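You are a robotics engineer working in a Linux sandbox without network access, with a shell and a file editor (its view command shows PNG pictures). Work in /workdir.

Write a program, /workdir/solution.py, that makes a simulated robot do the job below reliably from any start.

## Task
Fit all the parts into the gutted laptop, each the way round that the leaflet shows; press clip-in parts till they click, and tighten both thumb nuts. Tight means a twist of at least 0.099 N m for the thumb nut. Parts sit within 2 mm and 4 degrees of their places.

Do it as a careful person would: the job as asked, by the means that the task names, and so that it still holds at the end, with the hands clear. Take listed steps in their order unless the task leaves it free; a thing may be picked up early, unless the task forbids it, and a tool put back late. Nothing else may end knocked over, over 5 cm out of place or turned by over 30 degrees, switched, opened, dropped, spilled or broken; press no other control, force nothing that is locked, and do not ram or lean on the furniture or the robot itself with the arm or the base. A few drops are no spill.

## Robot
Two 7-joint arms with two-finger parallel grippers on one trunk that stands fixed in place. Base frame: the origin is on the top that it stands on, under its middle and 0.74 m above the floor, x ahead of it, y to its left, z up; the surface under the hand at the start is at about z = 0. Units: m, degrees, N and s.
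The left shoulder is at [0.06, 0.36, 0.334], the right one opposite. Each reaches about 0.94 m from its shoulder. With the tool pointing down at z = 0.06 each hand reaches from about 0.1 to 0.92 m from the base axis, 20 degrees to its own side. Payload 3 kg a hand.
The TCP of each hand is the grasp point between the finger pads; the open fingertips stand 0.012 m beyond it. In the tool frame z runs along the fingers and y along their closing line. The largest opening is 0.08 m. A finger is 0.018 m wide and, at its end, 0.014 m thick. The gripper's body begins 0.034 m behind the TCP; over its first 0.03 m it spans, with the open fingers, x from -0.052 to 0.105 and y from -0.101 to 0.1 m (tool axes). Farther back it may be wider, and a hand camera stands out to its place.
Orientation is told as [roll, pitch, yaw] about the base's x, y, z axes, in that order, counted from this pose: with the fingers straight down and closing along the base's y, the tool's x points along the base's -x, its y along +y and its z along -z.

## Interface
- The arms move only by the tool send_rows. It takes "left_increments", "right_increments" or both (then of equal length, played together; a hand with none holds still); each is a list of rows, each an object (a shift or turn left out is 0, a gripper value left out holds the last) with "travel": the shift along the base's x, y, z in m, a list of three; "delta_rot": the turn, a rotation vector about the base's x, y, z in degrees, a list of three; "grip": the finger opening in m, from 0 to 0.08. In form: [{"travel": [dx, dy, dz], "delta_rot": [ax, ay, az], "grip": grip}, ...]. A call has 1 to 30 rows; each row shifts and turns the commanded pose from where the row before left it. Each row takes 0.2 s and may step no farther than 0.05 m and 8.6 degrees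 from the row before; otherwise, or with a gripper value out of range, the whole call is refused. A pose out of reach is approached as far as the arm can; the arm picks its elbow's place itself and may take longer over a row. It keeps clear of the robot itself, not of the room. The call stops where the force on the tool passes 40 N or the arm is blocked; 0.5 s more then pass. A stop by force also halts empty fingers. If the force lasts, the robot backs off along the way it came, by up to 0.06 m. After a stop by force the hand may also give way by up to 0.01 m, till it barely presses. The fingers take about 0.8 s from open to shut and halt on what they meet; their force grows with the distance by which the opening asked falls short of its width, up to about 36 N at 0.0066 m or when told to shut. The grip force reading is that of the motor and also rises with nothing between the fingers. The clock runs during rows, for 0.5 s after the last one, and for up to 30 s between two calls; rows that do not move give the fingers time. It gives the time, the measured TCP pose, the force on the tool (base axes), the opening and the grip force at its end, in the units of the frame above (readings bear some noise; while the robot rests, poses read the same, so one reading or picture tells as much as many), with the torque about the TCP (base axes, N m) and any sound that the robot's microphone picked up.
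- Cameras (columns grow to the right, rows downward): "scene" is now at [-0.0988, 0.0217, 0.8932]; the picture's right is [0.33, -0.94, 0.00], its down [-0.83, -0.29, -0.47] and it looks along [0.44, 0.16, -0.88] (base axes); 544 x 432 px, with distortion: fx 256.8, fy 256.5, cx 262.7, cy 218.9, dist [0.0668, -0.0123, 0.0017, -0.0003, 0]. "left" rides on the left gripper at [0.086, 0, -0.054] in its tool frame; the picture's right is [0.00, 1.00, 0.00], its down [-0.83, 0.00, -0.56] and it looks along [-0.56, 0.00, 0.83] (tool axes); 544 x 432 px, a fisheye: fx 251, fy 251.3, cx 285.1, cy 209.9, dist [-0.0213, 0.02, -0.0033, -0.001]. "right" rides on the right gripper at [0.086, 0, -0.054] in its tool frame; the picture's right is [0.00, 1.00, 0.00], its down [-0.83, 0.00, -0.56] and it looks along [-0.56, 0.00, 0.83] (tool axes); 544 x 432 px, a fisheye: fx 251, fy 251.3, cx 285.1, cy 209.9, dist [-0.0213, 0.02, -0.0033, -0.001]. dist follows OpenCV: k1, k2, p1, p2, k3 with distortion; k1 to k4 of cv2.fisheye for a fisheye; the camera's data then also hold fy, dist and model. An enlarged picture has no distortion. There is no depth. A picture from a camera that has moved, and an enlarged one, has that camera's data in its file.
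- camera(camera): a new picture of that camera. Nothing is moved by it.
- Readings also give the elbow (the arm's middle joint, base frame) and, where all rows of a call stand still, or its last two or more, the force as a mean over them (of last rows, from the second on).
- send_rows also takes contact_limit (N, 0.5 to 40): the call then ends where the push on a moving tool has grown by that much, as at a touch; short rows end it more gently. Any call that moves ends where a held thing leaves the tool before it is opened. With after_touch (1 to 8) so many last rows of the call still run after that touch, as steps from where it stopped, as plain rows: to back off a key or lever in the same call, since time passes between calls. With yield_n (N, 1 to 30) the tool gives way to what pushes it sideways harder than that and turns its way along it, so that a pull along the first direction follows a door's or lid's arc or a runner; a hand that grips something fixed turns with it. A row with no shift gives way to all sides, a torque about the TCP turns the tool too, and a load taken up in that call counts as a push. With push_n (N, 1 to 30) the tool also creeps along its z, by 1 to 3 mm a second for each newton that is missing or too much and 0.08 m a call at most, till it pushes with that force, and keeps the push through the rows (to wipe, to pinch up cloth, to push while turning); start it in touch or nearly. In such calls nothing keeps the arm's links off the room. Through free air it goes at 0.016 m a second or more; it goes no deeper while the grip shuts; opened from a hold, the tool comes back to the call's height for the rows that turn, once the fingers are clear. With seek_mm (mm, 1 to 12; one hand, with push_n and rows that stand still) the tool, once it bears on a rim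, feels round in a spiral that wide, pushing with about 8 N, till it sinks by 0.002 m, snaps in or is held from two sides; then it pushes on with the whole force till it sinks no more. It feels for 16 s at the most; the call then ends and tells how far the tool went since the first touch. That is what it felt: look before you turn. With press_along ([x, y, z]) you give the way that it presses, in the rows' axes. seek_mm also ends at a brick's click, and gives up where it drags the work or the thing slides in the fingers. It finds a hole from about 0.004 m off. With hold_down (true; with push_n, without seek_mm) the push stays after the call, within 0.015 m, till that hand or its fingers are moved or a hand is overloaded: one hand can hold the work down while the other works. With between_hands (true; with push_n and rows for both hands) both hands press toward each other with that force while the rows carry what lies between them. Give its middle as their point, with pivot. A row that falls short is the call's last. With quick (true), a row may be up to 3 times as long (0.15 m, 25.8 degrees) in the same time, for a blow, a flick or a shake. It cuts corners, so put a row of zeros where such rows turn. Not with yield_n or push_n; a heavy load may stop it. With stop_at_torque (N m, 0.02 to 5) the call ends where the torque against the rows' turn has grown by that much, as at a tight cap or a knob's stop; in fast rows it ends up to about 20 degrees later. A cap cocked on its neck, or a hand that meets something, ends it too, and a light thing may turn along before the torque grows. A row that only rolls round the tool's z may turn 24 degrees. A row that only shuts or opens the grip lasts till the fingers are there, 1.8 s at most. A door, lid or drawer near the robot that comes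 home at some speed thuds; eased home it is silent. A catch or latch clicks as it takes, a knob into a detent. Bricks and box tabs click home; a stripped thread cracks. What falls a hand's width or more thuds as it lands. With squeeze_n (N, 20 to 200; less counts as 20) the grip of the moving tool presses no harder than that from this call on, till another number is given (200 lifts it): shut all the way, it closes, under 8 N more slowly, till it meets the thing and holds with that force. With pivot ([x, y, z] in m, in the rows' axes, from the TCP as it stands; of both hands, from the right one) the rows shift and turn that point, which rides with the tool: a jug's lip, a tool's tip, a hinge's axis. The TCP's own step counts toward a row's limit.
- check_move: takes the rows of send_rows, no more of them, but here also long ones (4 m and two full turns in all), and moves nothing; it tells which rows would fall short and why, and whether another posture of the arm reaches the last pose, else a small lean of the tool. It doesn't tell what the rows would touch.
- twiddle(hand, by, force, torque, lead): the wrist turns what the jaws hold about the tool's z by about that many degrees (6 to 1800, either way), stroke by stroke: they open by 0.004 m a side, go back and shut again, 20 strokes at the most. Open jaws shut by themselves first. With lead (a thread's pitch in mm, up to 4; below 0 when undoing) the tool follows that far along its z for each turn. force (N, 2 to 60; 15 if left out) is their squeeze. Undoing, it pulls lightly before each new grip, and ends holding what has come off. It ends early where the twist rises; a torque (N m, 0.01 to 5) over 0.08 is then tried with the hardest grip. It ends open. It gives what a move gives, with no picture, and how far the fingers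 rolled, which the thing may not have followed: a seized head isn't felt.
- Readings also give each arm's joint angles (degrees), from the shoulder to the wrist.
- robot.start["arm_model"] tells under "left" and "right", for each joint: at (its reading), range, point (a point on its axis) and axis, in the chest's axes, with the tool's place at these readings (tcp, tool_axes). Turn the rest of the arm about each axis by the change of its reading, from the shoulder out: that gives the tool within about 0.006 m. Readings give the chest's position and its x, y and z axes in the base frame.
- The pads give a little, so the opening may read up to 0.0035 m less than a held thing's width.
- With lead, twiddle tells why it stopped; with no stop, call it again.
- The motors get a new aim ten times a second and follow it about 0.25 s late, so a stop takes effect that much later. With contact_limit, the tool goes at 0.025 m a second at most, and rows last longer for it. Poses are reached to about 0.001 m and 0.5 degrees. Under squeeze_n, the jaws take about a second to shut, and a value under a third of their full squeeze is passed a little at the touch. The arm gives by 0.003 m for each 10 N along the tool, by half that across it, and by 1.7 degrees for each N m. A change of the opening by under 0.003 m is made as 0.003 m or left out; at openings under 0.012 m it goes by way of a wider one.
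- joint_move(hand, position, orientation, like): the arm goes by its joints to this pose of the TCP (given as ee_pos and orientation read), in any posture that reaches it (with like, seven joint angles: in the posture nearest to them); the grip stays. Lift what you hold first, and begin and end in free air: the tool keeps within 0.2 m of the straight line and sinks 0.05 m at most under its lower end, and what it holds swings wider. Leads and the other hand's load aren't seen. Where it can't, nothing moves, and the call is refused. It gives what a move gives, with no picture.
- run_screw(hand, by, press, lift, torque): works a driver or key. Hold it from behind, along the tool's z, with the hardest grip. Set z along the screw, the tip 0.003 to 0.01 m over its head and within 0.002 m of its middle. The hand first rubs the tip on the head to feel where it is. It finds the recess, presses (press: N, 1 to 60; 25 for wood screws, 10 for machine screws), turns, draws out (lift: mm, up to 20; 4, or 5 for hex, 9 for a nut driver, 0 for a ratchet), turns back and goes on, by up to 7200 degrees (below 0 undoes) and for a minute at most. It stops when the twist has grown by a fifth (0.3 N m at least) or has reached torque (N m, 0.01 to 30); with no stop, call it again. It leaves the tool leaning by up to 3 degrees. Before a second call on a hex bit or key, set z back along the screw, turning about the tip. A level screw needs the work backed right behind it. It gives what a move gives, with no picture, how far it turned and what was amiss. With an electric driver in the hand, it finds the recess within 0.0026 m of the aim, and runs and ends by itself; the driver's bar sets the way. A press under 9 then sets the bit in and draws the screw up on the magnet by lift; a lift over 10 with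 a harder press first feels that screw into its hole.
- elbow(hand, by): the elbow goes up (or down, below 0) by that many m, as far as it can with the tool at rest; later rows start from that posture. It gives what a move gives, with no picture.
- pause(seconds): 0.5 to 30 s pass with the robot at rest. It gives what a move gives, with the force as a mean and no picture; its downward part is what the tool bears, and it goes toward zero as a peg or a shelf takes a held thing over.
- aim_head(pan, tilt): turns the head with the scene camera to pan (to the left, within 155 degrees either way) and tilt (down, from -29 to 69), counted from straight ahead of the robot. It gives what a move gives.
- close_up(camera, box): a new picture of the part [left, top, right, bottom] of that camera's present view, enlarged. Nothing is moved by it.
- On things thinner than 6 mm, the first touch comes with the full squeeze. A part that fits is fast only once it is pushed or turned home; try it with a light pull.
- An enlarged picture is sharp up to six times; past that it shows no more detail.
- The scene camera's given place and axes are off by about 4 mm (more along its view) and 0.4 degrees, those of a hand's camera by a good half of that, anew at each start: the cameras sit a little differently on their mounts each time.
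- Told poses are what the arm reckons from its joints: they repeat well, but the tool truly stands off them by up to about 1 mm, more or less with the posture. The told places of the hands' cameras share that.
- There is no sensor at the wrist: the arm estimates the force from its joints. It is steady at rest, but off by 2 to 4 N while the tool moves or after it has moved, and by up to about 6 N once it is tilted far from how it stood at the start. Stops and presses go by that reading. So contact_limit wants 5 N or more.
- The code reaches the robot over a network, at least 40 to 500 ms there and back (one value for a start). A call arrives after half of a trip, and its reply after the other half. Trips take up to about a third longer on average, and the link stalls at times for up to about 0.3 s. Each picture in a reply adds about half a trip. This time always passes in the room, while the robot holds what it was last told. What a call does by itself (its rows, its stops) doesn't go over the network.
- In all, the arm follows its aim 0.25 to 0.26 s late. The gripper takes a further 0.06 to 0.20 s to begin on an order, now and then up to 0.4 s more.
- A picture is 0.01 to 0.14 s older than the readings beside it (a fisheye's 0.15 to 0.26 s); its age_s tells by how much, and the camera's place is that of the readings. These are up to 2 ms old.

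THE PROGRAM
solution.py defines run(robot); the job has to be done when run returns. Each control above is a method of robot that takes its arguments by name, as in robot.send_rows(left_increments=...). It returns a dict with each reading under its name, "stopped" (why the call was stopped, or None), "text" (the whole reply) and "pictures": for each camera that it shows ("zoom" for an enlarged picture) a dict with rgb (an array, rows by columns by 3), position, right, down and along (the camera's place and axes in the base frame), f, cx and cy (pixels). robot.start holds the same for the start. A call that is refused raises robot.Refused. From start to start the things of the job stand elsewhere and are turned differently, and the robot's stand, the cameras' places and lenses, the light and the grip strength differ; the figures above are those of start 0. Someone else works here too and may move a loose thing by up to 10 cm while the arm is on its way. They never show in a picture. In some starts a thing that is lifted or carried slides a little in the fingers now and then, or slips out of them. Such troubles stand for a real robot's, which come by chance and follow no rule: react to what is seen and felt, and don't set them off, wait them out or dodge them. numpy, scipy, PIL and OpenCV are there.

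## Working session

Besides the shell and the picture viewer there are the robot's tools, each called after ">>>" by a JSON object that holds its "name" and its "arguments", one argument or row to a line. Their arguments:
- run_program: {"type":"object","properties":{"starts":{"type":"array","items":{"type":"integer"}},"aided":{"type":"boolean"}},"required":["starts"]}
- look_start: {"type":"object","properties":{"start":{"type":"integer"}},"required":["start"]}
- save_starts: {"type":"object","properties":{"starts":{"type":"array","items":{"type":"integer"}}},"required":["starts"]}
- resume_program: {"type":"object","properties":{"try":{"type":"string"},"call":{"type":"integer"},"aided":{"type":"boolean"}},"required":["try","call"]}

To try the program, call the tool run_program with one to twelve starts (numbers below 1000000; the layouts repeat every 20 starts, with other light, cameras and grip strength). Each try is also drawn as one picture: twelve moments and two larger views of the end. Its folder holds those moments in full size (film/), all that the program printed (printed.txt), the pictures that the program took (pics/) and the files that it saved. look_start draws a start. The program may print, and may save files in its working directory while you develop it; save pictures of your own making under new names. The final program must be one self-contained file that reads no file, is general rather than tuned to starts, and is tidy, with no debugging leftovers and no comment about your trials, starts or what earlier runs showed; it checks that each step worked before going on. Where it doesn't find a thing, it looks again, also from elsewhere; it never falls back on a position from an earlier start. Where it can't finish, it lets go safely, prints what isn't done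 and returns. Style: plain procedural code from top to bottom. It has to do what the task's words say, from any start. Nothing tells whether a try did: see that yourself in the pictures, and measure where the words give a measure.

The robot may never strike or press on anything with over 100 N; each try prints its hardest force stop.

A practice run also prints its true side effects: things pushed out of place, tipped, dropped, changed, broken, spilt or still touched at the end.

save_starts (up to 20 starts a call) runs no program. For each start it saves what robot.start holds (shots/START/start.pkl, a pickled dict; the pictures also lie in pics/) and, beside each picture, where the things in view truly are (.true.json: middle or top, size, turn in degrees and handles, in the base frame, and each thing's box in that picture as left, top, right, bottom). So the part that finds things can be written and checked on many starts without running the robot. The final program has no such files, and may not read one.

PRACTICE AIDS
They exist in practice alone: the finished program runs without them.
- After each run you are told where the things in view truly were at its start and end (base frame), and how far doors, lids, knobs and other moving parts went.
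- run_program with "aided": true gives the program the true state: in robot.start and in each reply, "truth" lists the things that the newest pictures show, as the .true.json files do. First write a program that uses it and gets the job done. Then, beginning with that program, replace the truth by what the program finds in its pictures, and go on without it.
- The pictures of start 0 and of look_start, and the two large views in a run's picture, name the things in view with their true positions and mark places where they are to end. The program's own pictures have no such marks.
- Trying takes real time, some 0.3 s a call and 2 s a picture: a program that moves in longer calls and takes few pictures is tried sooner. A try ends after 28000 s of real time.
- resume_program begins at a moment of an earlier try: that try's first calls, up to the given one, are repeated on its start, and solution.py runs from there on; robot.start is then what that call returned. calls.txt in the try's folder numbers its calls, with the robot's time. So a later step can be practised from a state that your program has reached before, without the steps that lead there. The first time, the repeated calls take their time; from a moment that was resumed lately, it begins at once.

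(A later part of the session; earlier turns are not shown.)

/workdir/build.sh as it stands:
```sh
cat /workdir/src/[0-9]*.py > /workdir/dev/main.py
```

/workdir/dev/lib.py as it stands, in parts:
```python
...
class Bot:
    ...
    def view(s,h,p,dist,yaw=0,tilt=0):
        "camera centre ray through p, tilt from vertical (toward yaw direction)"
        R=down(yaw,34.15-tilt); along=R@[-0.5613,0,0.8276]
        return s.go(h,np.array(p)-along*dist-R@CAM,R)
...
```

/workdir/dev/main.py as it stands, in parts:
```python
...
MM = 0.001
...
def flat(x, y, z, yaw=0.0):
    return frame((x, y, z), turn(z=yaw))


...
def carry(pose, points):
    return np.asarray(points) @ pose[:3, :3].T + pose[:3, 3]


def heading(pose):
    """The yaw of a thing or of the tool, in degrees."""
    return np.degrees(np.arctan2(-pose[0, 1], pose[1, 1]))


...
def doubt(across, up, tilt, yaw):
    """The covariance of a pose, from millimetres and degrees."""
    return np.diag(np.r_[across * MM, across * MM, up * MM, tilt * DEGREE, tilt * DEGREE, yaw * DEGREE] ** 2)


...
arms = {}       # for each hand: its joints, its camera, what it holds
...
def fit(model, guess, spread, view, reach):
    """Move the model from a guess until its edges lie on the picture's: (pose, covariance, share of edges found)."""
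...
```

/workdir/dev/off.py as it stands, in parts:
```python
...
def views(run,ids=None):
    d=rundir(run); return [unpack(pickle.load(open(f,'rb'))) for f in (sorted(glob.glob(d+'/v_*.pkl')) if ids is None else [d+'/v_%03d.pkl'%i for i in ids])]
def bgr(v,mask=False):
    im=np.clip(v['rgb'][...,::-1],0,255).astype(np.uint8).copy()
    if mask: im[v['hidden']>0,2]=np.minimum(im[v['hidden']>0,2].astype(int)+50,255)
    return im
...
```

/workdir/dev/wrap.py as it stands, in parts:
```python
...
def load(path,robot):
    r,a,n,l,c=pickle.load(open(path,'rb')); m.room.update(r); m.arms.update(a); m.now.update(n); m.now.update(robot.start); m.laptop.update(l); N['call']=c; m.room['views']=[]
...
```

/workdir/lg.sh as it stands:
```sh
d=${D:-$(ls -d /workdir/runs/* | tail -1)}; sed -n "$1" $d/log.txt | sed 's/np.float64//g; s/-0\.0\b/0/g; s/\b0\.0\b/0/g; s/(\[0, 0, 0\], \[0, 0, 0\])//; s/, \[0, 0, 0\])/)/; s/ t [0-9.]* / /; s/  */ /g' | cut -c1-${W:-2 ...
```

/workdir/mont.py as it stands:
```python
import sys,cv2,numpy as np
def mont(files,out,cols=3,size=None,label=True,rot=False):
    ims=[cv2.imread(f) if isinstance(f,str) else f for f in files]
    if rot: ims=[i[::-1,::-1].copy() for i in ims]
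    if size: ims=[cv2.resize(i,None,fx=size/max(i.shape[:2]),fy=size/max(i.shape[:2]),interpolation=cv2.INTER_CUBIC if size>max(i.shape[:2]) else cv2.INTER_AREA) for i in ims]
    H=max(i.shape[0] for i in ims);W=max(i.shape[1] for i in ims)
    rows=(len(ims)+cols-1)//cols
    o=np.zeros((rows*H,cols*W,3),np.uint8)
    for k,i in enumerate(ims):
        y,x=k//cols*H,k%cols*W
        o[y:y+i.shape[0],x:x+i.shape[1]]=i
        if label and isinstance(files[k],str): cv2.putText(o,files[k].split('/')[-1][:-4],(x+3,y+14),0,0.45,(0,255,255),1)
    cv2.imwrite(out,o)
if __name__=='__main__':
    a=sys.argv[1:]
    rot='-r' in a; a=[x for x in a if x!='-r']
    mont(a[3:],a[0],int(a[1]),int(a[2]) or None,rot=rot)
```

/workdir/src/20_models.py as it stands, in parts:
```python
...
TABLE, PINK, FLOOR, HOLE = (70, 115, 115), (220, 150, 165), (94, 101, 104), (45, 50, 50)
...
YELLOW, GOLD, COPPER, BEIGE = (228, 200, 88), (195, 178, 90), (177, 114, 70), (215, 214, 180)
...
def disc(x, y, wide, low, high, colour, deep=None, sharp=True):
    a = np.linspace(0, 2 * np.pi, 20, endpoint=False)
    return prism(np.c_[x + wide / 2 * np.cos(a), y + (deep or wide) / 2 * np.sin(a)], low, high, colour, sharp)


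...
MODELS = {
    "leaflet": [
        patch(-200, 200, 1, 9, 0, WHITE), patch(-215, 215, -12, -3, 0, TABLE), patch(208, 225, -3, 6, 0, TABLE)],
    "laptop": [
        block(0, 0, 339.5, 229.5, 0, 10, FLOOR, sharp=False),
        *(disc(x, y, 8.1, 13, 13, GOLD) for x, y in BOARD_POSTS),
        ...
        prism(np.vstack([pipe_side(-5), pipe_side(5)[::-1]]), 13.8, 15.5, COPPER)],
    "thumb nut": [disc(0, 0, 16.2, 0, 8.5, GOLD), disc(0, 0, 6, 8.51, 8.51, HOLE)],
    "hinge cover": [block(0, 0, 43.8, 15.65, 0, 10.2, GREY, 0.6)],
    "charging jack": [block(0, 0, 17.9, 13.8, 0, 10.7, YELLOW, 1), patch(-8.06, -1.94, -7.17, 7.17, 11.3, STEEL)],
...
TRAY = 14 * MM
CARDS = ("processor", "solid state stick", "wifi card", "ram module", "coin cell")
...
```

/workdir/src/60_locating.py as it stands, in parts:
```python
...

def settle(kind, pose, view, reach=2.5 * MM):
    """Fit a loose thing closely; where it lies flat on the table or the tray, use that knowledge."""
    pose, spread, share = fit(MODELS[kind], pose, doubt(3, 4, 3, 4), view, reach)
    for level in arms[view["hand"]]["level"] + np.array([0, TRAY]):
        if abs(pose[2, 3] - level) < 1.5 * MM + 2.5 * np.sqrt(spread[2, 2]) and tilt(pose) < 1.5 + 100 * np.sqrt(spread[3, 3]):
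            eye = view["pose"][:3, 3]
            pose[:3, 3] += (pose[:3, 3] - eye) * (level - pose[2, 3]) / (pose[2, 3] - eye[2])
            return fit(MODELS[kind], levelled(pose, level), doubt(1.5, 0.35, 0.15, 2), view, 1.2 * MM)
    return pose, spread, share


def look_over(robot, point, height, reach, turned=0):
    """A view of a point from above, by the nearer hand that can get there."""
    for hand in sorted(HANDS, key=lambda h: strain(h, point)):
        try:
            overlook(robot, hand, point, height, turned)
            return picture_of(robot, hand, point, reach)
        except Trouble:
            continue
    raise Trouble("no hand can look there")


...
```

```bash
cd /workdir; W=260 sh lg.sh '1,200p' | cut -c1-190
```

```text
 664 1 joint_move REFUSED it found no way there; nothing moved {'hand': 'left', 'position': [0.3209901926165185, 0.43304939994475106, 0.07], 'orientation': [0.12766398658173403, -0.706114482
 665 2 join l 4.0 (447.8 372.9 77.4) [-1.3, -14.1, -1.9] F [-1.6, 0.1, -0.5] gap 0.0168 gf 36.7 
 666 2 joint_move REFUSED it found no way there; nothing moved {'hand': 'left', 'position': [0.3209901926165185, 0.43304939994475106, 0.07], 'orientation': [0.12766398658173403, -0.706114482
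 667 2 join l 6.0 (388.6 440.6 69.2) [-4.3, -10.1, 47.5] F [1.9, 1.7, -0.2] gap 0.0168 gf 36.4 
 668 3 join l 3.0 (321.4 433.1 70.3) [0, -0.9, 94.7] F [1.2, 0.7, -1.2] gap 0.0168 gf 36.0 
 669 4 picture 0 left [0.321 0.438 0.057] 0.05053981343517147
 669 4 fit check_load v 0 (320.87 443.91 55.28 | -0.18 0.88 -85.32) d (0.00 -0.02 0.04 | 0.02 0.12 0.02) ±(0.12 0.24 0.10 | 0.41 0.17 0.35) share 0.39
 669 4 fit check_load v 0 (319.73 443.82 55.29 | 0.24 0.94 -85.82) d (-0.00 -1.16 0.03 | 0.44 0.17 -0.47) ±(0.17 0.09 0.13 | 0.65 0.19 0.23) share 0.57
 669 4 fit check_load v 0 (319.72 443.93 55.21 | 0.24 1.04 -85.83) d (-0.12 -1.16 -0.04 | 0.45 0.28 -0.49) ±(0.39 0.09 0.28 | 0.65 0.27 0.23) share 0.59
 670 5 picture 1 left [0.323 0.415 0.013] 0.12
 670 5 fit check_laptop v 1 (338.37 308.21 -0.25 | -0.28 0.35 -85.37) d (-0.12 0.71 -0.35 | 0.06 0.03 0.02) ±(0.10 0.13 0.27 | 0.08 0.10 0.07) share 0.76
 671 6 send l ([1.9, 0.6, -12.7], [-0.6, 0.5, 0.5]) (322.8 433.7 57.1) [0.5, -0.4, 95.2] F [1.2, 0.7, 0.1] gap 0.0168 gf 35.6 
 672 6 send l ([0.4, 0, -4.0]) (322.9 433.7 53.2) [0.5, -0.4, 95.2] F [1.2, 1.0, 0.9] gap 0.0168 gf 36.0 
 673 7 send l ([0.3, 0, -3.6]) (324.0 433.4 50.1) [0.5, -0.4, 95.2] F [1.2, 1.2, 0.1] gap 0.0168 gf 36.2 
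 674 7 send l ([-0.6, 0.2, -0.5]) (322.7 433.4 49.0) [0.5, -0.4, 95.2] F [1.7, 0.9, 0.1] gap 0.0168 gf 35.7 
 675 8 picture 2 left [0.321 0.438 0.036] 0.05053981343517147
 675 8 fit check_load v 2 (321.00 444.21 34.17 | -0.27 0.39 -85.31) d (-0.23 0.20 0.27 | -0.01 -0.05 0.01) ±(0.11 0.08 0.09 | 0.38 0.15 0.18) share 0.75
 675 8 fit check_load v 2 (321.02 444.09 34.33 | -0.24 0.35 -85.28) d (-0.11 0.21 0.43 | 0.02 -0.08 0.04) ±(0.17 0.09 0.13 | 0.61 0.19 0.23) share 0.76
 675 8 fit check_load v 2 (321.01 444.23 34.30 | -0.13 0.55 -85.30) d (-0.26 0.21 0.41 | 0.13 0.12 0.02) ±(0.41 0.09 0.29 | 0.62 0.29 0.24) share 0.76
 676 8 picture 3 left [0.324 0.415 0.013] 0.12
 676 8 fit check_laptop v 3 (338.41 308.10 -0.44 | -0.22 0.39 -85.38) d (0.12 0.03 -0.19 | 0.06 0.04 -0.01) ±(0.09 0.13 0.25 | 0.06 0.09 0.06) share 0.72
 677 9 send l ([0.3, 0, -4.0]) (323.7 433.7 45.4) [0.5, -0.4, 95.2] F [1.5, 0.7, 0.4] gap 0.0168 gf 36.1 
 678 10 send l ([-0.5, -0.3, -4.0]) (323.8 433.3 41.3) [0.5, -0.4, 95.2] F [1.0, 1.6, -0.4] gap 0.0168 gf 35.5 
 679 10 send l ([-0.6, 0, -3.1]) (322.3 433.7 38.2) [0.5, -0.4, 95.2] F [1.8, 2.2, -0.6] gap 0.0168 gf 35.7 
 680 11 picture 4 left [0.321 0.438 0.025] 0.05053981343517147
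 680 11 fit check_load v 4 (320.68 444.32 23.18 | -0.24 0.47 -85.26) d (-0.04 0.26 0.08 | 0.02 0.03 0.06) ±(0.11 0.08 0.09 | 0.39 0.15 0.18) share 0.78
 680 11 fit check_load v 4 (320.71 444.28 23.27 | -0.14 0.52 -85.25) d (0.01 0.29 0.17 | 0.12 0.09 0.07) ±(0.17 0.09 0.13 | 0.64 0.18 0.23) share 0.80
 680 11 fit check_load v 4 (320.68 443.98 23.50 | -0.28 0.42 -85.10) d (0.30 0.24 0.41 | -0.02 -0.01 0.21) ±(0.41 0.09 0.29 | 0.63 0.29 0.23) share 0.76
 681 11 picture 5 left [0.324 0.415 0.012] 0.12
 681 12 fit check_laptop v 5 (338.60 307.93 -0.54 | -0.19 0.41 -85.40) d (0.18 0.18 -0.10 | 0.03 0.02 -0.02) ±(0.10 0.14 0.23 | 0.05 0.08 0.06) share 0.73
 682 12 send l ([0.8, -0.3, -1.5]) (322.9 432.7 36.6) [0.5, -0.4, 95.2] F [1.0, 2.2, -0.6] gap 0.0168 gf 36.0 
 683 13 send l ([0.3, 0.5, -1.5]) (323.6 433.8 34.9) [0.5, -0.4, 95.2] F [0.7, 0.9, 0] gap 0.0168 gf 35.9 
 684 13 send l ([-0.3, -0.4, -1.5]) (323.8 432.7 33.8) [0.5, -0.4, 95.2] F [0.6, 2.0, -0.3] gap 0.0168 gf 36.1 
 685 14 send l ([-0.4, 0.5, -1.5]) (323.9 432.8 32.3) [0.5, -0.4, 95.2] F [0.6, 1.7, 1.7] gap 0.0168 gf 36.6 
 686 14 send l ([-0.5, 0.4, -0.9]) (322.9 433.8 31.3) [0.5, -0.4, 95.2] F [0.9, 0.8, -1.0] gap 0.0168 gf 35.9 
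 687 15 send l ([0, 0, -1.5]) (322.7 433.9 29.0) [0.5, -0.4, 95.2] F [1.3, 1.5, -1.0] gap 0.0168 gf 35.6 
 688 15 send l ([0, 0, -1.5]) (322.9 433.9 27.4) [0.5, -0.4, 95.2] F [2.2, 1.9, -0.4] gap 0.0168 gf 36.0 
 688 15 <set_in 15.0s 3.3159454306611047e-06
 689 16 send l (322.9 433.9 27.3) [0.5, -0.4, 95.2] F [2.0, 1.8, -0.3] gap 0.0208 gf 0 
 690 16 send l ([0, 0, 18.0]) (322.8 433.7 45.7) [0.5, -0.4, 95.2] F [0.6, 0.9, -1.4] gap 0.0208 gf 0 
 691 17 send l ([-0.1, -0.4, 3.1]) (322.9 432.8 48.4) [0.5, -0.4, 95.2] F [0.7, 1.3, -1.8] gap 0.0208 gf 0 
 692 17 send l (322.6 433.2 48.4) [0.5, -0.1, 95.2] F [2.1, 1.0, -1.3] gap 0 gf 28.1 
 693 17 send l ([0, 0, -6.0]) (322.3 433.1 42.6) [0.5, -0.1, 95.2] F [2.4, 2.0, 0.2] gap 0 gf 27.9 
 694 18 send l ([0.3, 0.2, -3.8]) (322.5 433.8 38.5) [0.5, -0.1, 95.2] F [2.0, 1.8, 0.6] gap 0 gf 27.8 
 695 18 send l ([0, 0, -2.5]) (322.6 433.5 36.4) [0.5, -0.1, 95.2] F [2.0, 2.1, 0] gap 0 gf 28.4 
 696 18 send l ([0, 0, -2.5]) (322.6 433.2 33.9) [0.5, -0.1, 95.2] F [1.6, 2.4, -0.2] gap 0 gf 28.2 
 697 19 send l ([0, 0, -2.5]) (322.7 433.4 32.7) [0.5, -0.1, 95.2] F [1.7, 2.0, 1.8] gap 0 gf 27.7 
 698 20 send l ([0, 0, -1.9]) (322.7 433.4 32.6) [0.4, -0.1, 95.2] F [1.0, 0.9, 9.0] gap 0 gf 27.5 
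 699 21 send l ([-0.1, -0.1, -1.6]) (322.7 433.4 32.6) [0.4, -0.2, 95.2] F [0.7, 0.2, 15.9] gap 0 gf 28.3 
 700 21 send l ([-0.1, -0.1, -1.6]) (322.7 433.4 32.6) [0.3, -0.2, 95.2] F [0.4, 0.2, 19.4] gap 0 gf 27.8 
 701 22 send l ([-0.1, -0.1, -1.6]) (322.6 433.4 32.5) [0.3, -0.3, 95.2] F [0.1, -0.2, 26.4] gap 0 gf 28.1 
 702 23 send l ([-0.1, -0.1, -1.6]) (322.7 433.3 32.5) [0.2, -0.4, 95.2] F [0.2, 2.4, 32.8] gap 0 gf 27.3 
 703 24 send l ([0, 0, 12.7]) (322.9 432.8 35.9) [0.5, -0.1, 95.2] F [1.3, 1.8, -2.4] gap 0 gf 28.0 
 704 25 send l ([-0.2, 0.5, 26.9], [0.3, 0, 0]) (322.2 433.9 62.8) [0.5, -0.3, 95.2] F [0, -0.4, -1.4] gap 0 gf 28.1 
 704 25 <press 8.4s -0.0002862047835328965
 705 25 send l ([0, 0, 7.2]) (322.0 433.6 69.8) [0.5, -0.3, 95.1] F [0.2, 0.4, -1.6] gap 0 gf 28.6 
 706 26 join l 1.0 (346.7 497.0 99.8) [-0.2, 0, 65.1] F [2.2, 2.9, -0.8] gap 0 gf 27.7 
 707 26 send l (346.7 497.0 99.7) [-0.2, 0, 65.1] F [2.2, 2.9, -0.6] gap 0.0604 gf 0 
 708 27 picture 6 left [0.318 0.436 0.012] 0.12
 708 27 fit check_laptop v 6 (337.40 307.83 -0.22 | -0.25 0.45 -85.50) d (0.01 -1.21 0.32 | -0.06 0.04 -0.10) ±(0.07 0.17 0.27 | 0.10 0.12 0.07) share 0.78
 709 28 picture 7 left [0.321 0.438 0.015] 0.05053981343517147
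 709 28 fit inspect v 7 (320.51 444.29 12.23 | -0.10 0.25 -85.10) d (-0.46 -0.17 -0.57 | 0.14 -0.21 0.39) ±(0.06 0.06 0.25 | 0.54 0.47 0.14) share 0.75
 709 28 <inspect 3.7s ('(-0.46 -0.17 -0.57 | 0.14 -0.21 0.39)', (0.7536819555397555))
 709 28 CHECKPOINT done8 call 709
 710 29 join l 1.0 (415.9 574.9 200.0) [-0.1, 0, 31.2] F [0.9, 0, -1.5] gap 0.0604 gf 0.1 
 711 29 picture 8 left [ 0.38 0.554 -0.002] 0.16
 711 30 fit settle v 8 (378.79 554.71 -0.23 | 1.30 0.04 -77.27) d (-0.02 0.33 -0.77 | 1.14 -0.08 0.05) ±(0.26 0.34 1.13 | 1.08 0.75 0.17) share 0.72
 711 30 fit settle v 8 (378.51 554.69 0.18 | 0.03 0.03 -77.39) d (-0.06 -0.22 0.08 | 0.03 0.03 -0.12) ±(0.16 0.16 0.32 | 0.15 0.14 0.14) share 0.73
 711 30 <locate 1.4s ('heat sink', '(378.51 554.69 0.18 | 0.03 0.03 -77.39)')
 711 30 <plans 0.1s [((2.7), 'left', -77, '(-46.00 23.00 24.70 | 180.00 0.00 -90.00)'), ((3.2), 'left', -77, '(-46.00 23.00 24.70 | 180.00 0.00 90.00)')]
 712 30 join l 2.0 (449.6 617.8 79.6) [0, 0.1, 12.5] F [1.8, 0.9, -0.5] gap 0.0604 gf 0.1 
 713 31 send l (449.6 617.8 79.8) [0, 0, 12.6] F [1.9, 0.7, -0.5] gap 0.0424 gf 0 
 714 31 picture 9 left [0.384 0.576 0.014] 0.15897962801014295
 714 31 fit settle v 9 (378.24 554.68 0.24 | 0.19 0.38 -77.34) d (-0.05 -0.26 0.05 | 0.17 0.35 0.04) ±(0.14 0.12 0.28 | 0.50 0.47 0.17) share 0.76
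 714 31 fit settle v 9 (378.24 554.59 0.19 | 0.01 0.02 -77.52) d (0.04 -0.03 0.09 | 0.01 0.02 -0.17) ±(0.11 0.08 0.21 | 0.14 0.14 0.11) share 0.77
 715 32 join l 3.0 (390.6 604.7 70.8) [0.1, -0.2, 12.6] F [0.8, 2.5, -0.4] gap 0.0424 gf 0.1 
 716 32 send l ([0.1, -0.2, -19.9], [-0.1, 0.2, -0.1]) (390.6 603.8 50.1) [0, 0, 12.5] F [1.6, 0.7, -0.6] gap 0.0424 gf 0.1 
 717 33 send l ([0, 0.5, -9.2]) (391.2 605.0 41.5) [0, 0, 12.6] F [0.8, 1.0, -0.4] gap 0.0424 gf 0.1 
 718 33 send l ([-0.4, -0.4, -0.6]) (391.2 604.9 40.4) [0, 0, 12.6] F [1.9, 1.3, -0.6] gap 0.0424 gf 0 
 719 34 picture 10 left [0.384 0.576 0.014] 0.15897962801014295
 719 34 fit pick v 10 (378.50 554.44 0.55 | 0.03 0.05 -77.50) d (0.20 0.22 0.36 | 0.02 0.03 0.02) ±(0.09 0.13 0.16 | 0.13 0.12 0.11) share 0.70
 720 34 send l (391.2 604.9 40.4) [0, 0, 12.6] F [1.8, 1.2, -0.6] gap 0.0224 gf 0 
 721 35 send l ([-0.2, -0.5, -4.0]) (390.8 604.6 36.7) [0, 0, 12.6] F [1.3, 1.9, 0.2] gap 0.0224 gf 0 
 722 35 send l ([0.1, -0.2, -4.0]) (390.7 604.6 32.2) [0, 0, 12.6] F [1.9, 1.5, 0] gap 0.0224 gf 0 
 723 36 send l ([0.2, -0.2, -4.0]) (390.6 604.7 28.4) [0, 0, 12.6] F [1.1, 1.9, 0.5] gap 0.0224 gf 0.1 
 724 36 send l ([0.3, -0.3, -3.1]) (390.6 603.9 25.4) [0, 0, 12.5] F [1.9, 0.7, -1.3] gap 0.0224 gf 0.1 
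 725 36 send l (390.6 603.9 25.4) [0, 0, 12.6] F [2.0, 0.7, -1.0] gap 0.0112 gf 0.1 
 726 37 send l (390.7 603.8 25.3) [0, 0, 12.5] F [2.2, 0.4, -1.2] gap 0.0096 gf 20.0 
 727 38 send l (390.7 603.8 25.3) [0, -0.1, 12.5] F [2.0, 0.8, -1.2] gap 0.0096 gf 36.2 
 728 38 send l ([0, 0, 12.0]) (390.7 603.6 36.9) [0, 0, 12.5] F [0.9, 0, -3.0] gap 0.0096 gf 36.6 
 729 39 send l ([0, 0, 33.1]) (390.8 603.7 70.4) [0, 0, 12.5] F [0.3, 1.0, -2.8] gap 0.0096 gf 36.1 
 730 39 picture 11 left [0.384 0.576 0.059] 0.15897962801014295
 730 39 fit check_load v 11 (377.89 554.36 45.50 | 0.09 0.14 -78.14) d (-0.17 -0.64 -0.19 | 0.16 0.09 -0.65) ±(0.12 0.20 0.18 | 0.24 0.18 0.20) share 0.65
 730 39 fit check_load v 11 (377.64 554.24 45.57 | -0.03 0.03 -78.48) d (-0.11 -0.92 -0.12 | 0.04 -0.01 -0.98) ±(0.16 0.23 0.21 | 0.33 0.20 0.24) share 0.66
 730 39 fit check_load v 11 (377.54 554.42 45.74 | 0.10 0.12 -78.16) d (-0.30 -0.97 0.05 | 0.17 0.08 -0.66) ±(0.21 0.29 0.25 | 0.44 0.22 0.30) share 0.66
 730 39 <pick 9.5s (-0.19 0.30 0.05 | -0.14 -0.09 0.65)
 730 39 CHECKPOINT picked9 call 730
 731 40 join l 1.0 (403.5 394.2 69.9) [0.1, 0.3, 5.2] F [1.3, 2.4, -1.7] gap 0.0096 gf 36.3 
 732 41 picture 12 left [0.393 0.368 0.059] 0.15897962801014295
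 732 41 fit check_load v 12 (384.26 346.83 45.07 | -0.21 0.18 -85.50) d (-0.07 -0.69 -0.17 | 0.16 0.03 -0.70) ±(0.12 0.21 0.19 | 0.25 0.18 0.20) share 0.57
 732 41 fit check_load v 12 (383.90 346.70 45.23 | -0.33 -0.05 -85.97) d (0.02 -1.06 -0.01 | 0.04 -0.19 -1.17) ±(0.16 0.25 0.23 | 0.35 0.21 0.25) share 0.61
 732 41 fit check_load v 12 (383.68 346.90 45.42 | -0.44 0.10 -85.75) d (-0.19 -1.26 0.18 | -0.07 -0.04 -0.95) ±(0.23 0.36 0.31 | 0.51 0.22 0.32) share 0.61
 733 42 picture 13 left [0.365 0.359 0.01 ] 0.12
 733 42 fit check_laptop v 13 (338.06 307.87 0.12 | -0.21 0.26 -85.44) d (0.00 0.67 0.34 | 0.04 -0.20 0.06) ±(0.16 0.12 0.19 | 0.12 0.08 0.07) share 0.68
 734 42 send l ([0.8, 0.8, -4.9], [0.1, 0, 0.1]) (404.4 395.5 64.9) [0.2, 0.3, 5.1] F [0.3, 1.0, -1.3] gap 0.0096 gf 35.9 
 735 43 send l ([0, -0.4, -4.0]) (404.5 395.5 61.2) [0.2, 0.3, 5.1] F [1.1, 1.5, -2.2] gap 0.0096 gf 36.4 
 736 44 send l ([-0.2, -0.4, -4.0]) (404.5 394.7 57.4) [0.2, 0.3, 5.1] F [3.0, 2.0, -1.8] gap 0.0092 gf 35.7 
 737 44 send l ([-0.2, 0.3, -0.5]) (404.5 394.7 56.9) [0.2, 0.3, 5.1] F [3.1, 2.0, -1.6] gap 0.0092 gf 36.2 
 738 45 picture 14 left [0.394 0.368 0.046] 0.15897962801014295
 738 45 fit check_load v 14 (385.26 347.26 31.99 | -0.26 0.24 -85.43) d (0.08 -0.61 -0.17 | 0.11 -0.00 -0.54) ±(0.14 0.22 0.20 | 0.25 0.20 0.23) share 0.46
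 738 45 fit check_load v 14 (384.67 347.01 32.28 | -0.35 -0.33 -86.18) d (0.28 -1.23 0.12 | 0.03 -0.57 -1.29) ±(0.18 0.27 0.24 | 0.36 0.24 0.29) share 0.55
 738 45 fit check_load v 14 (384.35 347.34 32.46 | -0.58 0.06 -85.78) d (-0.08 -1.52 0.29 | -0.21 -0.18 -0.88) ±(0.22 0.32 0.27 | 0.46 0.23 0.34) share 0.58
 739 46 picture 15 left [0.365 0.359 0.01 ] 0.12
 739 46 fit check_laptop v 15 (337.97 307.89 0.26 | -0.18 0.21 -85.44) d (-0.02 -0.09 0.14 | 0.03 -0.05 0.00) ±(0.13 0.10 0.15 | 0.11 0.06 0.06) share 0.68
 740 46 send l ([-0.3, 0.6, -4.0], [0.4, 0, 0.6]) (403.6 395.1 52.3) [0.6, 0.3, 5.6] F [2.9, 0.2, -1.3] gap 0.0092 gf 36.1 
 741 47 send l ([0.4, 0.3, -4.0]) (404.3 395.6 48.6) [0.6, 0.3, 5.6] F [1.2, 0.1, -1.9] gap 0.0092 gf 35.9 
 742 48 send l ([-0.1, -0.1, -2.3]) (404.3 395.7 46.2) [0.6, 0.2, 5.6] F [1.0, 0.4, -1.2] gap 0.0092 gf 36.6 
 743 48 picture 16 left [0.393 0.369 0.035] 0.15897962801014295
 743 48 fit check_load v 16 (384.87 348.20 21.07 | -0.20 0.20 -85.65) d (-0.18 -0.03 -0.15 | 0.06 0.13 0.04) ±(0.13 0.19 0.18 | 0.25 0.18 0.20) share 0.63
 743 48 fit check_load v 16 (384.93 348.29 20.98 | -0.23 0.36 -85.45) d (-0.27 0.04 -0.24 | 0.02 0.28 0.24) ±(0.17 0.25 0.23 | 0.34 0.19 0.25) share 0.63
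 743 48 fit check_load v 16 (384.82 348.48 21.21 | 0.03 0.45 -85.03) d (-0.47 -0.05 -0.02 | 0.28 0.38 0.65) ±(0.21 0.29 0.26 | 0.43 0.20 0.32) share 0.66
 744 49 picture 17 left [0.365 0.359 0.01 ] 0.12
 744 49 fit check_laptop v 17 (337.88 307.98 0.11 | -0.19 0.18 -85.43) d (-0.10 -0.08 -0.14 | -0.01 -0.03 0.01) ±(0.13 0.09 0.13 | 0.09 0.05 0.06) share 0.71
 745 50 send l ([-0.1, -0.2, -1.5]) (404.2 395.5 44.7) [0.6, 0.2, 5.6] F [0.9, 1.2, -1.2] gap 0.0092 gf 36.2 
 746 50 send l ([0, 0, -1.5]) (404.4 395.8 43.0) [0.6, 0.3, 5.6] F [0.8, 1.1, -0.8] gap 0.0092 gf 36.3 
 747 51 send l ([-0.2, -0.3, -1.5]) (404.1 395.7 41.9) [0.6, 0.3, 5.6] F [0.9, 1.1, -1.6] gap 0.0092 gf 35.0 
 748 51 send l ([0, -0.2, -1.5]) (404.1 395.5 39.8) [0.7, 0.3, 5.6] F [1.1, 1.3, -0.5] gap 0.0092 gf 35.0 
 749 52 send l ([0, 0, -0.6]) (404.3 395.1 39.8) [0.7, 0.3, 5.4] F [0.8, 4.6, -0.3] gap 0.0092 gf 34.9 
 750 53 send l ([-0.1, 0.2, -0.6], [0, 0, 0.3]) (404.4 395.5 38.9) [0.7, 0.3, 5.8] F [1.1, 3.2, -0.3] gap 0.0092 gf 35.4 
 751 54 send l ([0, 0, -1.5]) (404.3 395.5 37.4) [0.7, 0.3, 5.9] F [1.4, 1.3, -1.0] gap 0.0092 gf 35.3 
 752 55 send l ([0, 0, -1.5]) (403.6 395.9 35.6) [0.6, 0.2, 6.2] F [1.2, 2.9, -0.4] gap 0.0092 gf 35.2 
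 753 56 send l ([0, 0, -0.5]) (403.6 395.8 35.6) [0.6, 0.2, 6.1] F [1.3, 3.4, -0.2] gap 0.0092 gf 35.6 
 754 57 send l ([0, 0, -0.5]) (403.6 395.7 35.5) [0.6, 0.2, 6.0] F [0.5, 5.1, 1.9] gap 0.0092 gf 35.1 
 755 57 send l ([0, 0, -0.5]) (403.6 395.6 35.5) [0.7, 0.1, 6.0] F [0.5, 5.1, 1.9] gap 0.0092 gf 35.6 
 756 58 send l ([0, 0, -0.5]) (403.6 395.6 35.4) [0.6, 0.1, 6.0] F [-0.5, 2.2, 4.9] gap 0.0088 gf 35.5 
 756 58 <set_in 18.9s 0.0002242024905780085
 756 58 CHECKPOINT in9 call 756
 757 60 send l (403.3 395.6 35.4) [0.6, 0, 5.9] F [0.9, 1.2, -1.0] gap 0.0152 gf 0.1 
 758 60 send l ([0, 0, 18.0]) (404.0 395.0 51.4) [0.6, 0, 5.9] F [0.8, 1.1, -1.3] gap 0.0152 gf 0.1 
 759 60 send l ([0, 0, 18.6]) (403.9 395.7 69.6) [0.7, 0.3, 6.0] F [1.3, 1.3, -2.8] gap 0.0152 gf 0.1 
 760 61 join l 2.0 (443.9 353.8 100.5) [0.2, 0.4, 6.0] F [2.5, 1.8, -1.6] gap 0.0152 gf 0 
 761 61 send l (443.1 353.5 100.2) [0.2, -0.1, 6.0] F [2.9, 2.4, -1.4] gap 0.06 gf 0 
 762 61 picture 18 left [0.377 0.347 0.01 ] 0.12
 762 62 fit check_laptop v 18 (338.12 308.24 -0.02 | -0.17 0.24 -85.41) d (-0.24 0.26 -0.13 | 0.02 0.06 0.02) ±(0.10 0.07 0.17 | 0.12 0.09 0.05) share 0.74
 763 62 picture 19 left [0.394 0.369 0.024] 0.15897962801014295
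 763 62 fit inspect v 19 (384.22 348.47 10.39 | 0.21 1.76 -84.68) d (-0.45 -0.85 0.40 | 0.38 1.51 0.73) ±(0.13 0.18 0.37 | 0.59 0.46 0.17) share 0.63
 763 62 <inspect 2.3s ('(-0.45 -0.85 0.40 | 0.38 1.51 0.73)', (0.6255195134969611))
 763 62 CHECKPOINT done9 call 763
```

>>> {"name": "resume_program", "arguments": {
  "try": "032_start0",
  "call": 762
}}

```text
start 0: the program crashed; ended at 1190 s after 5 calls; force stops 0; side effects: none; picture: runs/033_start0/film.png
truly, at the start (base frame, m): gutted laptop middle [0.338, 0.308, 0.009], turned -85.0 degrees; main board middle [0.189, 0.72, 0.018], turned 116.0 degrees; heat sink middle [0.376, 0.605, 0.009], turned -77.0 degrees; cooling fan middle [0.371, 0.789, 0.005], turned -166.0 degrees; port board middle [0.431, -0.2, 0.005], turned 54.0 degrees; laptop speaker middle [0.427, -0.115, 0.005], turned -104.0 degrees; laptop speaker middle [0.459, -0.012, 0.005], turned -17.0 degrees; processor middle [0.27, -0.03, 0.015], turned -93.0 degrees; ram module middle [0.267, 0.044, 0.016], turned -93.0 degrees; ram module middle [0.329, 0.041, 0.016], turned -93.0 degrees; solid state stick middle [0.327, -0.057, 0.016], turned -93.0 degrees; wifi card middle [0.267, -0.09, 0.016], turned -93.0 degrees; coin cell middle [0.319, -0.129, 0.016], turned -93.0 degrees; thumb nut middle [0.195, -0.165, 0.005], turned 28.0 degrees; charging jack middle [0.451, 0.104, 0.006], turned 8.0 degrees; hinge cover middle [0.127, 0.151, 0.005], turned -150.0 degrees
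truly, at the end (base frame, m): gutted laptop middle [0.339, 0.308, 0.009], turned -85.0 degrees; main board middle [0.375, 0.279, 0.022], turned -85.0 degrees; port board middle [0.322, 0.445, 0.017], turned -85.0 degrees; laptop speaker middle [0.427, -0.115, 0.005], turned -104.0 degrees; laptop speaker middle [0.459, -0.012, 0.005], turned -17.0 degrees; ram module middle [0.355, 0.239, 0.02], turned -85.0 degrees; ram module middle [0.404, 0.243, 0.02], turned -85.0 degrees; wifi card middle [0.411, 0.192, 0.02], turned -86.0 degrees; coin cell middle [0.361, 0.188, 0.02], turned -101.0 degrees; thumb nut middle [0.195, -0.165, 0.005], turned 28.0 degrees; thumb nut middle [0.185, -0.056, 0.005], turned -23.0 degrees; hinge cover middle [0.127, 0.151, 0.005], turned -150.0 degrees; slim hard disk middle [0.645, 0.036, 0.004], turned 143.0 degrees; ribbed parts board middle [0.296, -0.026, 0.007], turned -93.0 degrees; screen spray bottle middle [-0.132, -0.24, 0.055], turned -180.0 degrees; keyboard brush middle [-0.142, -0.32, 0.049], turned -180.0 degrees
Traceback (most recent call last):
  File "solution.py", line 8, in run
    m.pick(robot,hand,kind,part,hold); save('picked10')
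    ~~~~~~^^^^^^^^^^^^^^^^^^^^^^^^^^^
  File "/workdir/dev/wrap.py", line 45, in g
    try: r=f(*a,**k)
           ~^^^^^^^^
  File "/workdir/dev/main.py", line 1055, in pick
    raise Trouble(f"the {kind} is not where it was")
main.Trouble: the thumb nut is not where it was
```

```bash
cd /workdir; W=260 sh lg.sh '1,30p' | cut -c1-190; python - <<'E'
import sys; sys.path.insert(0,'dev')
from off import *
V=views('033_start0')
cv2.imwrite('pics/a.png',np.hstack([bgr(v) for v in V]))
E
```

```text
 764 43 join l 1.0 (199.8 -202.5 199.8) [0.2, -0.2, -75.9] F [2.7, 1.2, -0.7] gap 0.0604 gf 0 
 765 44 picture 0 left [ 0.19 -0.162 -0.003] 0.16
 765 44 fit settle v 0 (195.66 -168.49 -16.87 | -1.03 -5.21 -74.65) d (3.06 0.01 -11.02 | -1.04 -5.11 2.01) ±(0.38 0.29 2.30 | 1.89 1.91 3.35) share 0.90
 765 44 <locate 1.5s ('thumb nut', '(195.66 -168.49 -16.87 | -1.03 -5.21 -74.65)')
 765 44 <plans 0.1s [((0.3), 'left', -75, '(-0.00 -0.00 16.90 | 180.00 0.00 -90.00)'), ((0.3), 'left', -75, '(0.00 0.00 16.90 | 180.00 0.00 90.00)')]
 766 45 join l 1.0 (254.0 -151.0 79.7) [-5.1, 0.8, 15.6] F [0.6, 0.9, 0.1] gap 0.0604 gf 0 
 767 45 send l (253.9 -151.0 79.7) [-5.1, 0.8, 15.5] F [0.7, 0.7, 0.1] gap 0.0484 gf 0 
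 768 46 picture 1 left [ 0.196 -0.168 -0.011] 0.021315
 768 46 fit settle v 1 (196.69 -168.24 -19.44 | -2.68 -4.47 -75.00) d (-0.20 1.10 -2.55 | -1.68 0.75 -0.34) ±(0.25 0.32 1.43 | 1.39 1.86 3.35) share 0.12
 768 46 <pick TROUBLE the thumb nut is not where it was
```

View /workdir/pics/a.png

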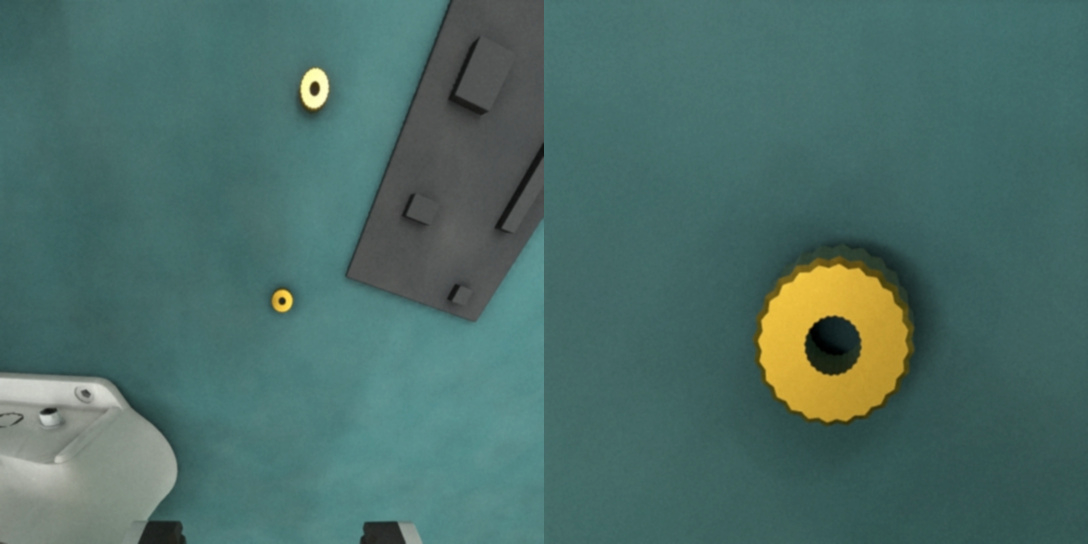

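```bash
cd /workdir; python - <<'E'
import sys; sys.path.insert(0,'dev')
from off import *
V=views('033_start0')
rays=[]
for v,(cx,cy) in zip(V,((282,300),(289,343))):
    rgb=v['rgb']; red=rgb[...,0]
    r=30 if v is V[0] else 110
    sub=red[cy-r:cy+r,cx-r:cx+r]
    big=cv2.resize(sub,None,fx=4,fy=4,interpolation=cv2.INTER_CUBIC)
    th=(np.percentile(big,99)+np.median(big))/2+(20 if v is V[1] else 0)
    cs,_=cv2.findContours(np.uint8(big>th),cv2.RETR_LIST,cv2.CHAIN_APPROX_NONE)
    cs=sorted(cs,key=len)[-2:]
    out=[]
    for c in cs:
        p=(c[:,0]+0.5)/4-0.5+(cx-r,cy-r)
        d=np.c_[(p-v['centre'])/v['f'],np.ones(len(p))]@v['pose'][:3,:3].T
        out.append(d)
    rays.append((v['pose'][:3,3],out))
for z in (7,8,8.5,9,10):
    s=''
    for o,ds in rays:
        for d in ds:
            q=o+d*((z*1e-3-o[2])/d[:,2])[:,None]; q=q[:,:2]*1e3
            A=np.c_[2*q,np.ones(len(q))]; x=np.linalg.lstsq(A,(q**2).sum(1),rcond=None)[0]
            s+=' (%.2f %.2f D%.2f)'%(x[0],x[1],2*np.sqrt(x[2]+x[0]**2+x[1]**2))
    print(z,s)
import json,glob
for f in glob.glob('shots/*/pics/*.true.json')[:12]:
    for t in json.load(open(f))['things']:
        if 'nut' in t['name']: print(t); break
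    else: continue
    break
E
```

```text
7  (194.47 -164.70 D5.75) (194.87 -164.60 D14.77) (195.06 -164.30 D5.97) (195.02 -164.37 D15.06)
8  (194.41 -164.50 D5.73) (194.81 -164.41 D14.71) (194.85 -164.33 D5.92) (194.80 -164.40 D14.95)
8.5  (194.38 -164.41 D5.72) (194.77 -164.31 D14.68) (194.74 -164.34 D5.90) (194.70 -164.41 D14.89)
9  (194.35 -164.31 D5.71) (194.74 -164.22 D14.65) (194.63 -164.35 D5.88) (194.59 -164.42 D14.83)
10  (194.29 -164.11 D5.68) (194.68 -164.02 D14.60) (194.42 -164.38 D5.83) (194.38 -164.45 D14.72)
{'name': 'thumb nut', 'centre': [0.564, 0.029, 0.005], 'size': [0.016, 0.016, 0.009], 'yaw': 115.0, 'tilt': 0, 'foot_top_z': [0.0, 0.009]}
```

```bash
cd /workdir; python - <<'E'
p='src/20_models.py'; s=open(p).read()
s=s.replace('''"thumb nut": [disc(0, 0, 16.2, 0, 8.5, GOLD), disc(0, 0, 6, 8.51, 8.51, HOLE)],''','''"thumb nut": [
        disc(0, 0, 14.85, 9, 9, GOLD), disc(0, 0, 16.2, 0, 8.3, HOLE, sharp=False), disc(0, 0, 5.9, 9.01, 9.01, HOLE)],''')
open(p,'w').write(s)
p='src/60_locating.py'; s=open(p).read()
a=s.index('def settle('); b=s.index('def look_over(')
s=s[:a]+'''def settle(kind, pose, view):
    """Fit a loose thing closely; where it seems to lie flat on the table or on the tray, use that knowledge."""
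    model, eye = MODELS[kind], view["pose"][:3, 3]
    pose, spread, share = fit(model, pose, doubt(3, 4, 3, 4), view, 2.5 * MM)
    tried, top = [(share - 0.1, (pose, spread, share))], carry(pose, (0, 0, model[0]["high"]))
    for level in arms[view["hand"]]["level"] + np.array([0, TRAY][:1 + (kind in CARDS)]):
        if abs(pose[2, 3] - level) < 2 * MM + 4 * np.sqrt(spread[2, 2]):
            x, y, _ = eye + (top - eye) * (eye[2] - level - model[0]["high"]) / (eye[2] - top[2])
            found = fit(model, flat(x, y, level, heading(pose)), doubt(1.5, 0.35, 0.15, 2), view, 1.2 * MM)
            tried.append((found[2], found))
    return max(tried, key=lambda t: t[0])[1]


'''+s[b:]
open(p,'w').write(s)
E
sh build.sh
```

```text
(no output)
```

>>> {"name": "resume_program", "arguments": {
  "try": "032_start0",
  "call": 762
}}

```text
start 0: the program ran to its end; ended at 1244 s after 46 calls; force stops 0; side effects: lap nut0 is still touched; picture: runs/034_start0/film.png
truly, at the start (base frame, m): gutted laptop middle [0.338, 0.308, 0.009], turned -85.0 degrees; main board middle [0.189, 0.72, 0.018], turned 116.0 degrees; heat sink middle [0.376, 0.605, 0.009], turned -77.0 degrees; cooling fan middle [0.371, 0.789, 0.005], turned -166.0 degrees; port board middle [0.431, -0.2, 0.005], turned 54.0 degrees; laptop speaker middle [0.427, -0.115, 0.005], turned -104.0 degrees; laptop speaker middle [0.459, -0.012, 0.005], turned -17.0 degrees; processor middle [0.27, -0.03, 0.015], turned -93.0 degrees; ram module middle [0.267, 0.044, 0.016], turned -93.0 degrees; ram module middle [0.329, 0.041, 0.016], turned -93.0 degrees; solid state stick middle [0.327, -0.057, 0.016], turned -93.0 degrees; wifi card middle [0.267, -0.09, 0.016],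 turned -93.0 degrees; coin cell middle [0.319, -0.129, 0.016], turned -93.0 degrees; thumb nut middle [0.195, -0.165, 0.005], turned 28.0 degrees; charging jack middle [0.451, 0.104, 0.006], turned 8.0 degrees; hinge cover middle [0.127, 0.151, 0.005], turned -150.0 degrees
truly, at the end (base frame, m): gutted laptop middle [0.339, 0.308, 0.009], turned -85.0 degrees; main board middle [0.376, 0.279, 0.022], turned -85.0 degrees; heat sink middle [0.389, 0.399, 0.019], turned -85.0 degrees; cooling fan middle [0.382, 0.435, 0.015], turned -85.0 degrees; port board middle [0.322, 0.445, 0.017], turned -85.0 degrees; laptop speaker middle [0.427, -0.115, 0.005], turned -104.0 degrees; laptop speaker middle [0.459, -0.012, 0.005], turned -17.0 degrees; processor middle [0.386, 0.348, 0.019], turned -86.0 degrees; ram module middle [0.355, 0.239, 0.02], turned -85.0 degrees; ram module middle [0.405, 0.243, 0.02], turned -85.0 degrees; solid state stick middle [0.331, 0.332, 0.02], turned -85.0 degrees; wifi card middle [0.411, 0.193, 0.02], turned -86.0 degrees; coin cell middle [0.361, 0.189, 0.02], turned -101.0 degrees; thumb nut middle [0.416, 0.351, 0.033], turned 35.0 degrees; charging jack middle [0.451, 0.104, 0.006], turned 8.0 degrees; hinge cover middle [0.127, 0.151, 0.005], turned -150.0 degrees
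```

```bash
cd /workdir; W=260 sh lg.sh '/fit\|<\|CHECK/p' | cut -c1-170;  W=260 sh lg.sh '1,$p' | tail -14| cut -c1-170; python - <<'E'
import sys; sys.path.insert(0,'dev')
from off import *
V=views('034_start0')
cv2.imwrite('pics/a.png',np.hstack([bgr(v) for v in (V[-3],V[-1])]))
E
```

```text
 765 2 fit settle v 0 (194.70 -163.84 1.90 | 0.02 -0.26 -91.20) d (-0.01 -0.01 0.26 | 0.02 -0.24 -0.37) ±(0.68 0.47 2.17 | 2.75 2.66 3.32) share 1.00
 765 2 fit settle v 0 (194.80 -164.14 0.13 | 0.00 -0.00 -91.28) d (-0.01 -0.00 0.03 | 0.00 -0.00 -0.08) ±(0.12 0.10 0.35 | 0.15 0.15 1.90) share 1.00
 765 2 <locate 1.5s ('thumb nut', '(194.80 -164.14 0.13 | 0.00 -0.00 -91.28)')
 765 2 <plans 0.1s [((0.3), 'left', -91, '(-0.00 -0.00 16.90 | 180.00 0.00 -90.00)'), ((0.3), 'left', -91, '(0.00 0.00 16.90 | 180.00 0.00 90.00)')]
 768 3 fit settle v 1 (194.48 -164.30 1.21 | 0.19 0.09 -92.30) d (0.17 -0.32 1.07 | 0.19 0.09 -1.02) ±(0.32 0.42 0.70 | 1.98 2.07 2.09) share 1.00
 768 3 fit settle v 1 (194.67 -164.32 0.28 | 0.01 -0.00 -92.54) d (-0.01 -0.03 0.18 | 0.01 -0.00 -0.23) ±(0.04 0.08 0.29 | 0.15 0.15 1.56) share 0.93
 772 5 fit pick v 2 (194.79 -164.62 0.83 | 0.01 -0.00 -92.53) d (0.29 0.14 0.56 | 0.00 -0.00 0.00) ±(0.05 0.22 0.19 | 0.15 0.15 1.41) share 0.82
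 784 9 fit check_load v 3 (194.62 -164.33 53.90 | -0.01 -0.02 -92.54) d (0.01 0.13 0.16 | -0.02 -0.01 -0.01) ±(0.08 0.12 0.09 | 0.24 0.42 0.40) share 0.76
 784 9 fit check_load v 3 (194.55 -164.36 53.95 | -0.03 -0.20 -92.63) d (0.04 0.06 0.22 | -0.04 -0.20 -0.09) ±(0.14 0.19 0.14 | 0.32 0.77 1.41) share 0.76
 784 9 fit check_load v 3 (195.92 -164.43 53.02 | 0.70 -0.14 -92.57) d (0.05 1.43 -0.71 | 0.68 -0.14 -0.04) ±(0.14 1.43 0.99 | 0.94 0.81 1.41) share 0.75
 784 9 <pick 7.5s (-0.11 0.28 -0.70 | 0.02 -0.19 -0.06)
 784 9 CHECKPOINT picked10 call 784
 786 11 fit check_load v 4 (414.96 350.36 54.07 | -0.18 0.29 -85.65) d (0.20 0.32 0.44 | -0.09 0.09 -0.02) ±(0.09 0.12 0.09 | 0.25 0.42 0.40) share 0.74
 786 11 fit check_load v 4 (414.77 350.37 54.26 | -0.19 0.47 -85.87) d (0.17 0.13 0.62 | -0.10 0.28 -0.24) ±(0.14 0.19 0.14 | 0.33 0.78 1.42) share 0.74
 786 11 fit check_load v 4 (416.39 350.45 53.15 | 0.61 0.41 -85.76) d (0.22 1.75 -0.48 | 0.69 0.21 -0.13) ±(0.13 1.45 1.00 | 0.97 0.79 1.41) share 0.73
 787 12 fit check_laptop v 5 (338.34 308.03 -0.02 | -0.19 0.18 -85.49) d (0.23 0.20 -0.01 | -0.01 -0.06 -0.08) ±(0.11 0.09 0.18 | 0.11 0.09 0.08) share 0.67
 792 14 fit check_load v 6 (415.87 350.05 47.33 | 0.03 0.21 -85.25) d (0.09 0.14 0.19 | 0.12 0.02 -0.02) ±(0.08 0.12 0.09 | 0.23 0.40 0.40) share 0.92
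 792 14 fit check_load v 6 (415.79 350.03 47.41 | 0.14 0.17 -85.40) d (0.10 0.06 0.27 | 0.23 -0.03 -0.17) ±(0.12 0.19 0.14 | 0.29 0.67 1.39) share 0.91
 792 14 fit check_load v 6 (416.99 350.13 46.60 | 0.93 0.27 -85.37) d (0.11 1.27 -0.54 | 1.02 0.07 -0.13) ±(0.12 1.38 0.98 | 0.86 0.70 1.39) share 0.91
 793 15 fit check_laptop v 7 (338.24 308.00 0.08 | -0.17 0.15 -85.51) d (0.02 -0.10 0.10 | 0.02 -0.03 -0.02) ±(0.09 0.09 0.16 | 0.10 0.08 0.07) share 0.66
 797 17 fit check_load v 8 (415.24 349.97 37.02 | -0.15 0.23 -85.75) d (0.07 0.13 0.18 | 0.03 0.03 -0.01) ±(0.08 0.12 0.09 | 0.23 0.40 0.40) share 0.91
 797 17 fit check_load v 8 (415.17 349.95 37.09 | -0.12 0.21 -85.89) d (0.08 0.06 0.25 | 0.06 0.01 -0.16) ±(0.11 0.19 0.14 | 0.29 0.66 1.39) share 0.91
 797 17 fit check_load v 8 (416.63 350.04 36.08 | 0.68 0.24 -85.83) d (0.11 1.53 -0.75 | 0.87 0.04 -0.10) ±(0.12 1.40 0.98 | 0.86 0.70 1.39) share 0.89
 798 18 fit check_laptop v 9 (338.30 308.01 0.11 | -0.16 0.13 -85.53) d (-0.01 0.06 0.03 | 0.01 -0.02 -0.02) ±(0.09 0.10 0.15 | 0.09 0.07 0.07) share 0.66
 805 22 <set_in 12.9s 0.0021456617258497554
 808 24 CHECKPOINT on10 call 808
 798 18 fit check_laptop v 9 (338.30 308.01 0.11 | -0.16 0.13 -85.53) d (-0.01 0.06 0.03 | 0.01 -0.02 -0.02) ±(0.09 0.10 0.15 | 0.09 0.07 0.07) share 0.66
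 799 18 send l ([0, 0, -1.5]) (415.2 349.8 51.6) [0.2, 0.4, 4.2] F [2.8, 2.6, 0] gap 0.0148 gf 36.1 
 800 18 send l ([0, 0, -1.5]) (415.2 349.6 50.2) [0.2, 0.4, 4.2] F [2.9, 2.0, 0.1] gap 0.0148 gf 36.0 
 801 19 send l ([0, 0.2, -1.5]) (415.3 349.5 48.5) [0.2, 0.4, 4.2] F [2.7, 2.4, -0.8] gap 0.0148 gf 36.1 
 802 20 send l ([0, 0.3, -1.5]) (415.4 350.6 46.7) [0.2, 0.4, 4.2] F [2.7, 1.8, -1.5] gap 0.0148 gf 35.7 
 803 20 send l ([0, 0, -1.5]) (415.1 350.8 44.8) [0.1, 0.4, 4.2] F [1.3, 2.3, -0.6] gap 0.0148 gf 36.2 
 804 21 send l ([0, 0, -1.5]) (415.2 350.7 44.8) [0.1, 0.4, 4.2] F [0.3, 2.5, 3.5] gap 0.0148 gf 35.4 
 805 22 send l ([0, 0, -1.5]) (415.2 350.7 44.8) [0.1, 0.4, 4.2] F [-1.5, 2.5, 9.3] gap 0.0148 gf 36.3 
 805 22 <set_in 12.9s 0.0021456617258497554
 806 23 send l ([0, 0, -1.0]) (415.3 350.7 44.8) [0.1, 0.3, 4.2] F [-2.4, 2.4, 12.2] gap 0.0148 gf 36.1 
 807 24 send l ([0, 0, -1.0]) (415.3 350.7 44.8) [0.1, 0.3, 4.2] F [-3.3, 2.4, 15.3] gap 0.0148 gf 35.9 
 808 24 send l ([0, 0, -1.0]) (415.4 350.7 44.7) [0.2, 0.3, 4.2] F [-4.4, 2.6, 18.2] gap 0.0148 gf 35.8 
 808 24 CHECKPOINT on10 call 808
 809 25 picture 10 left [0.415 0.351 0.033] 0.03
```

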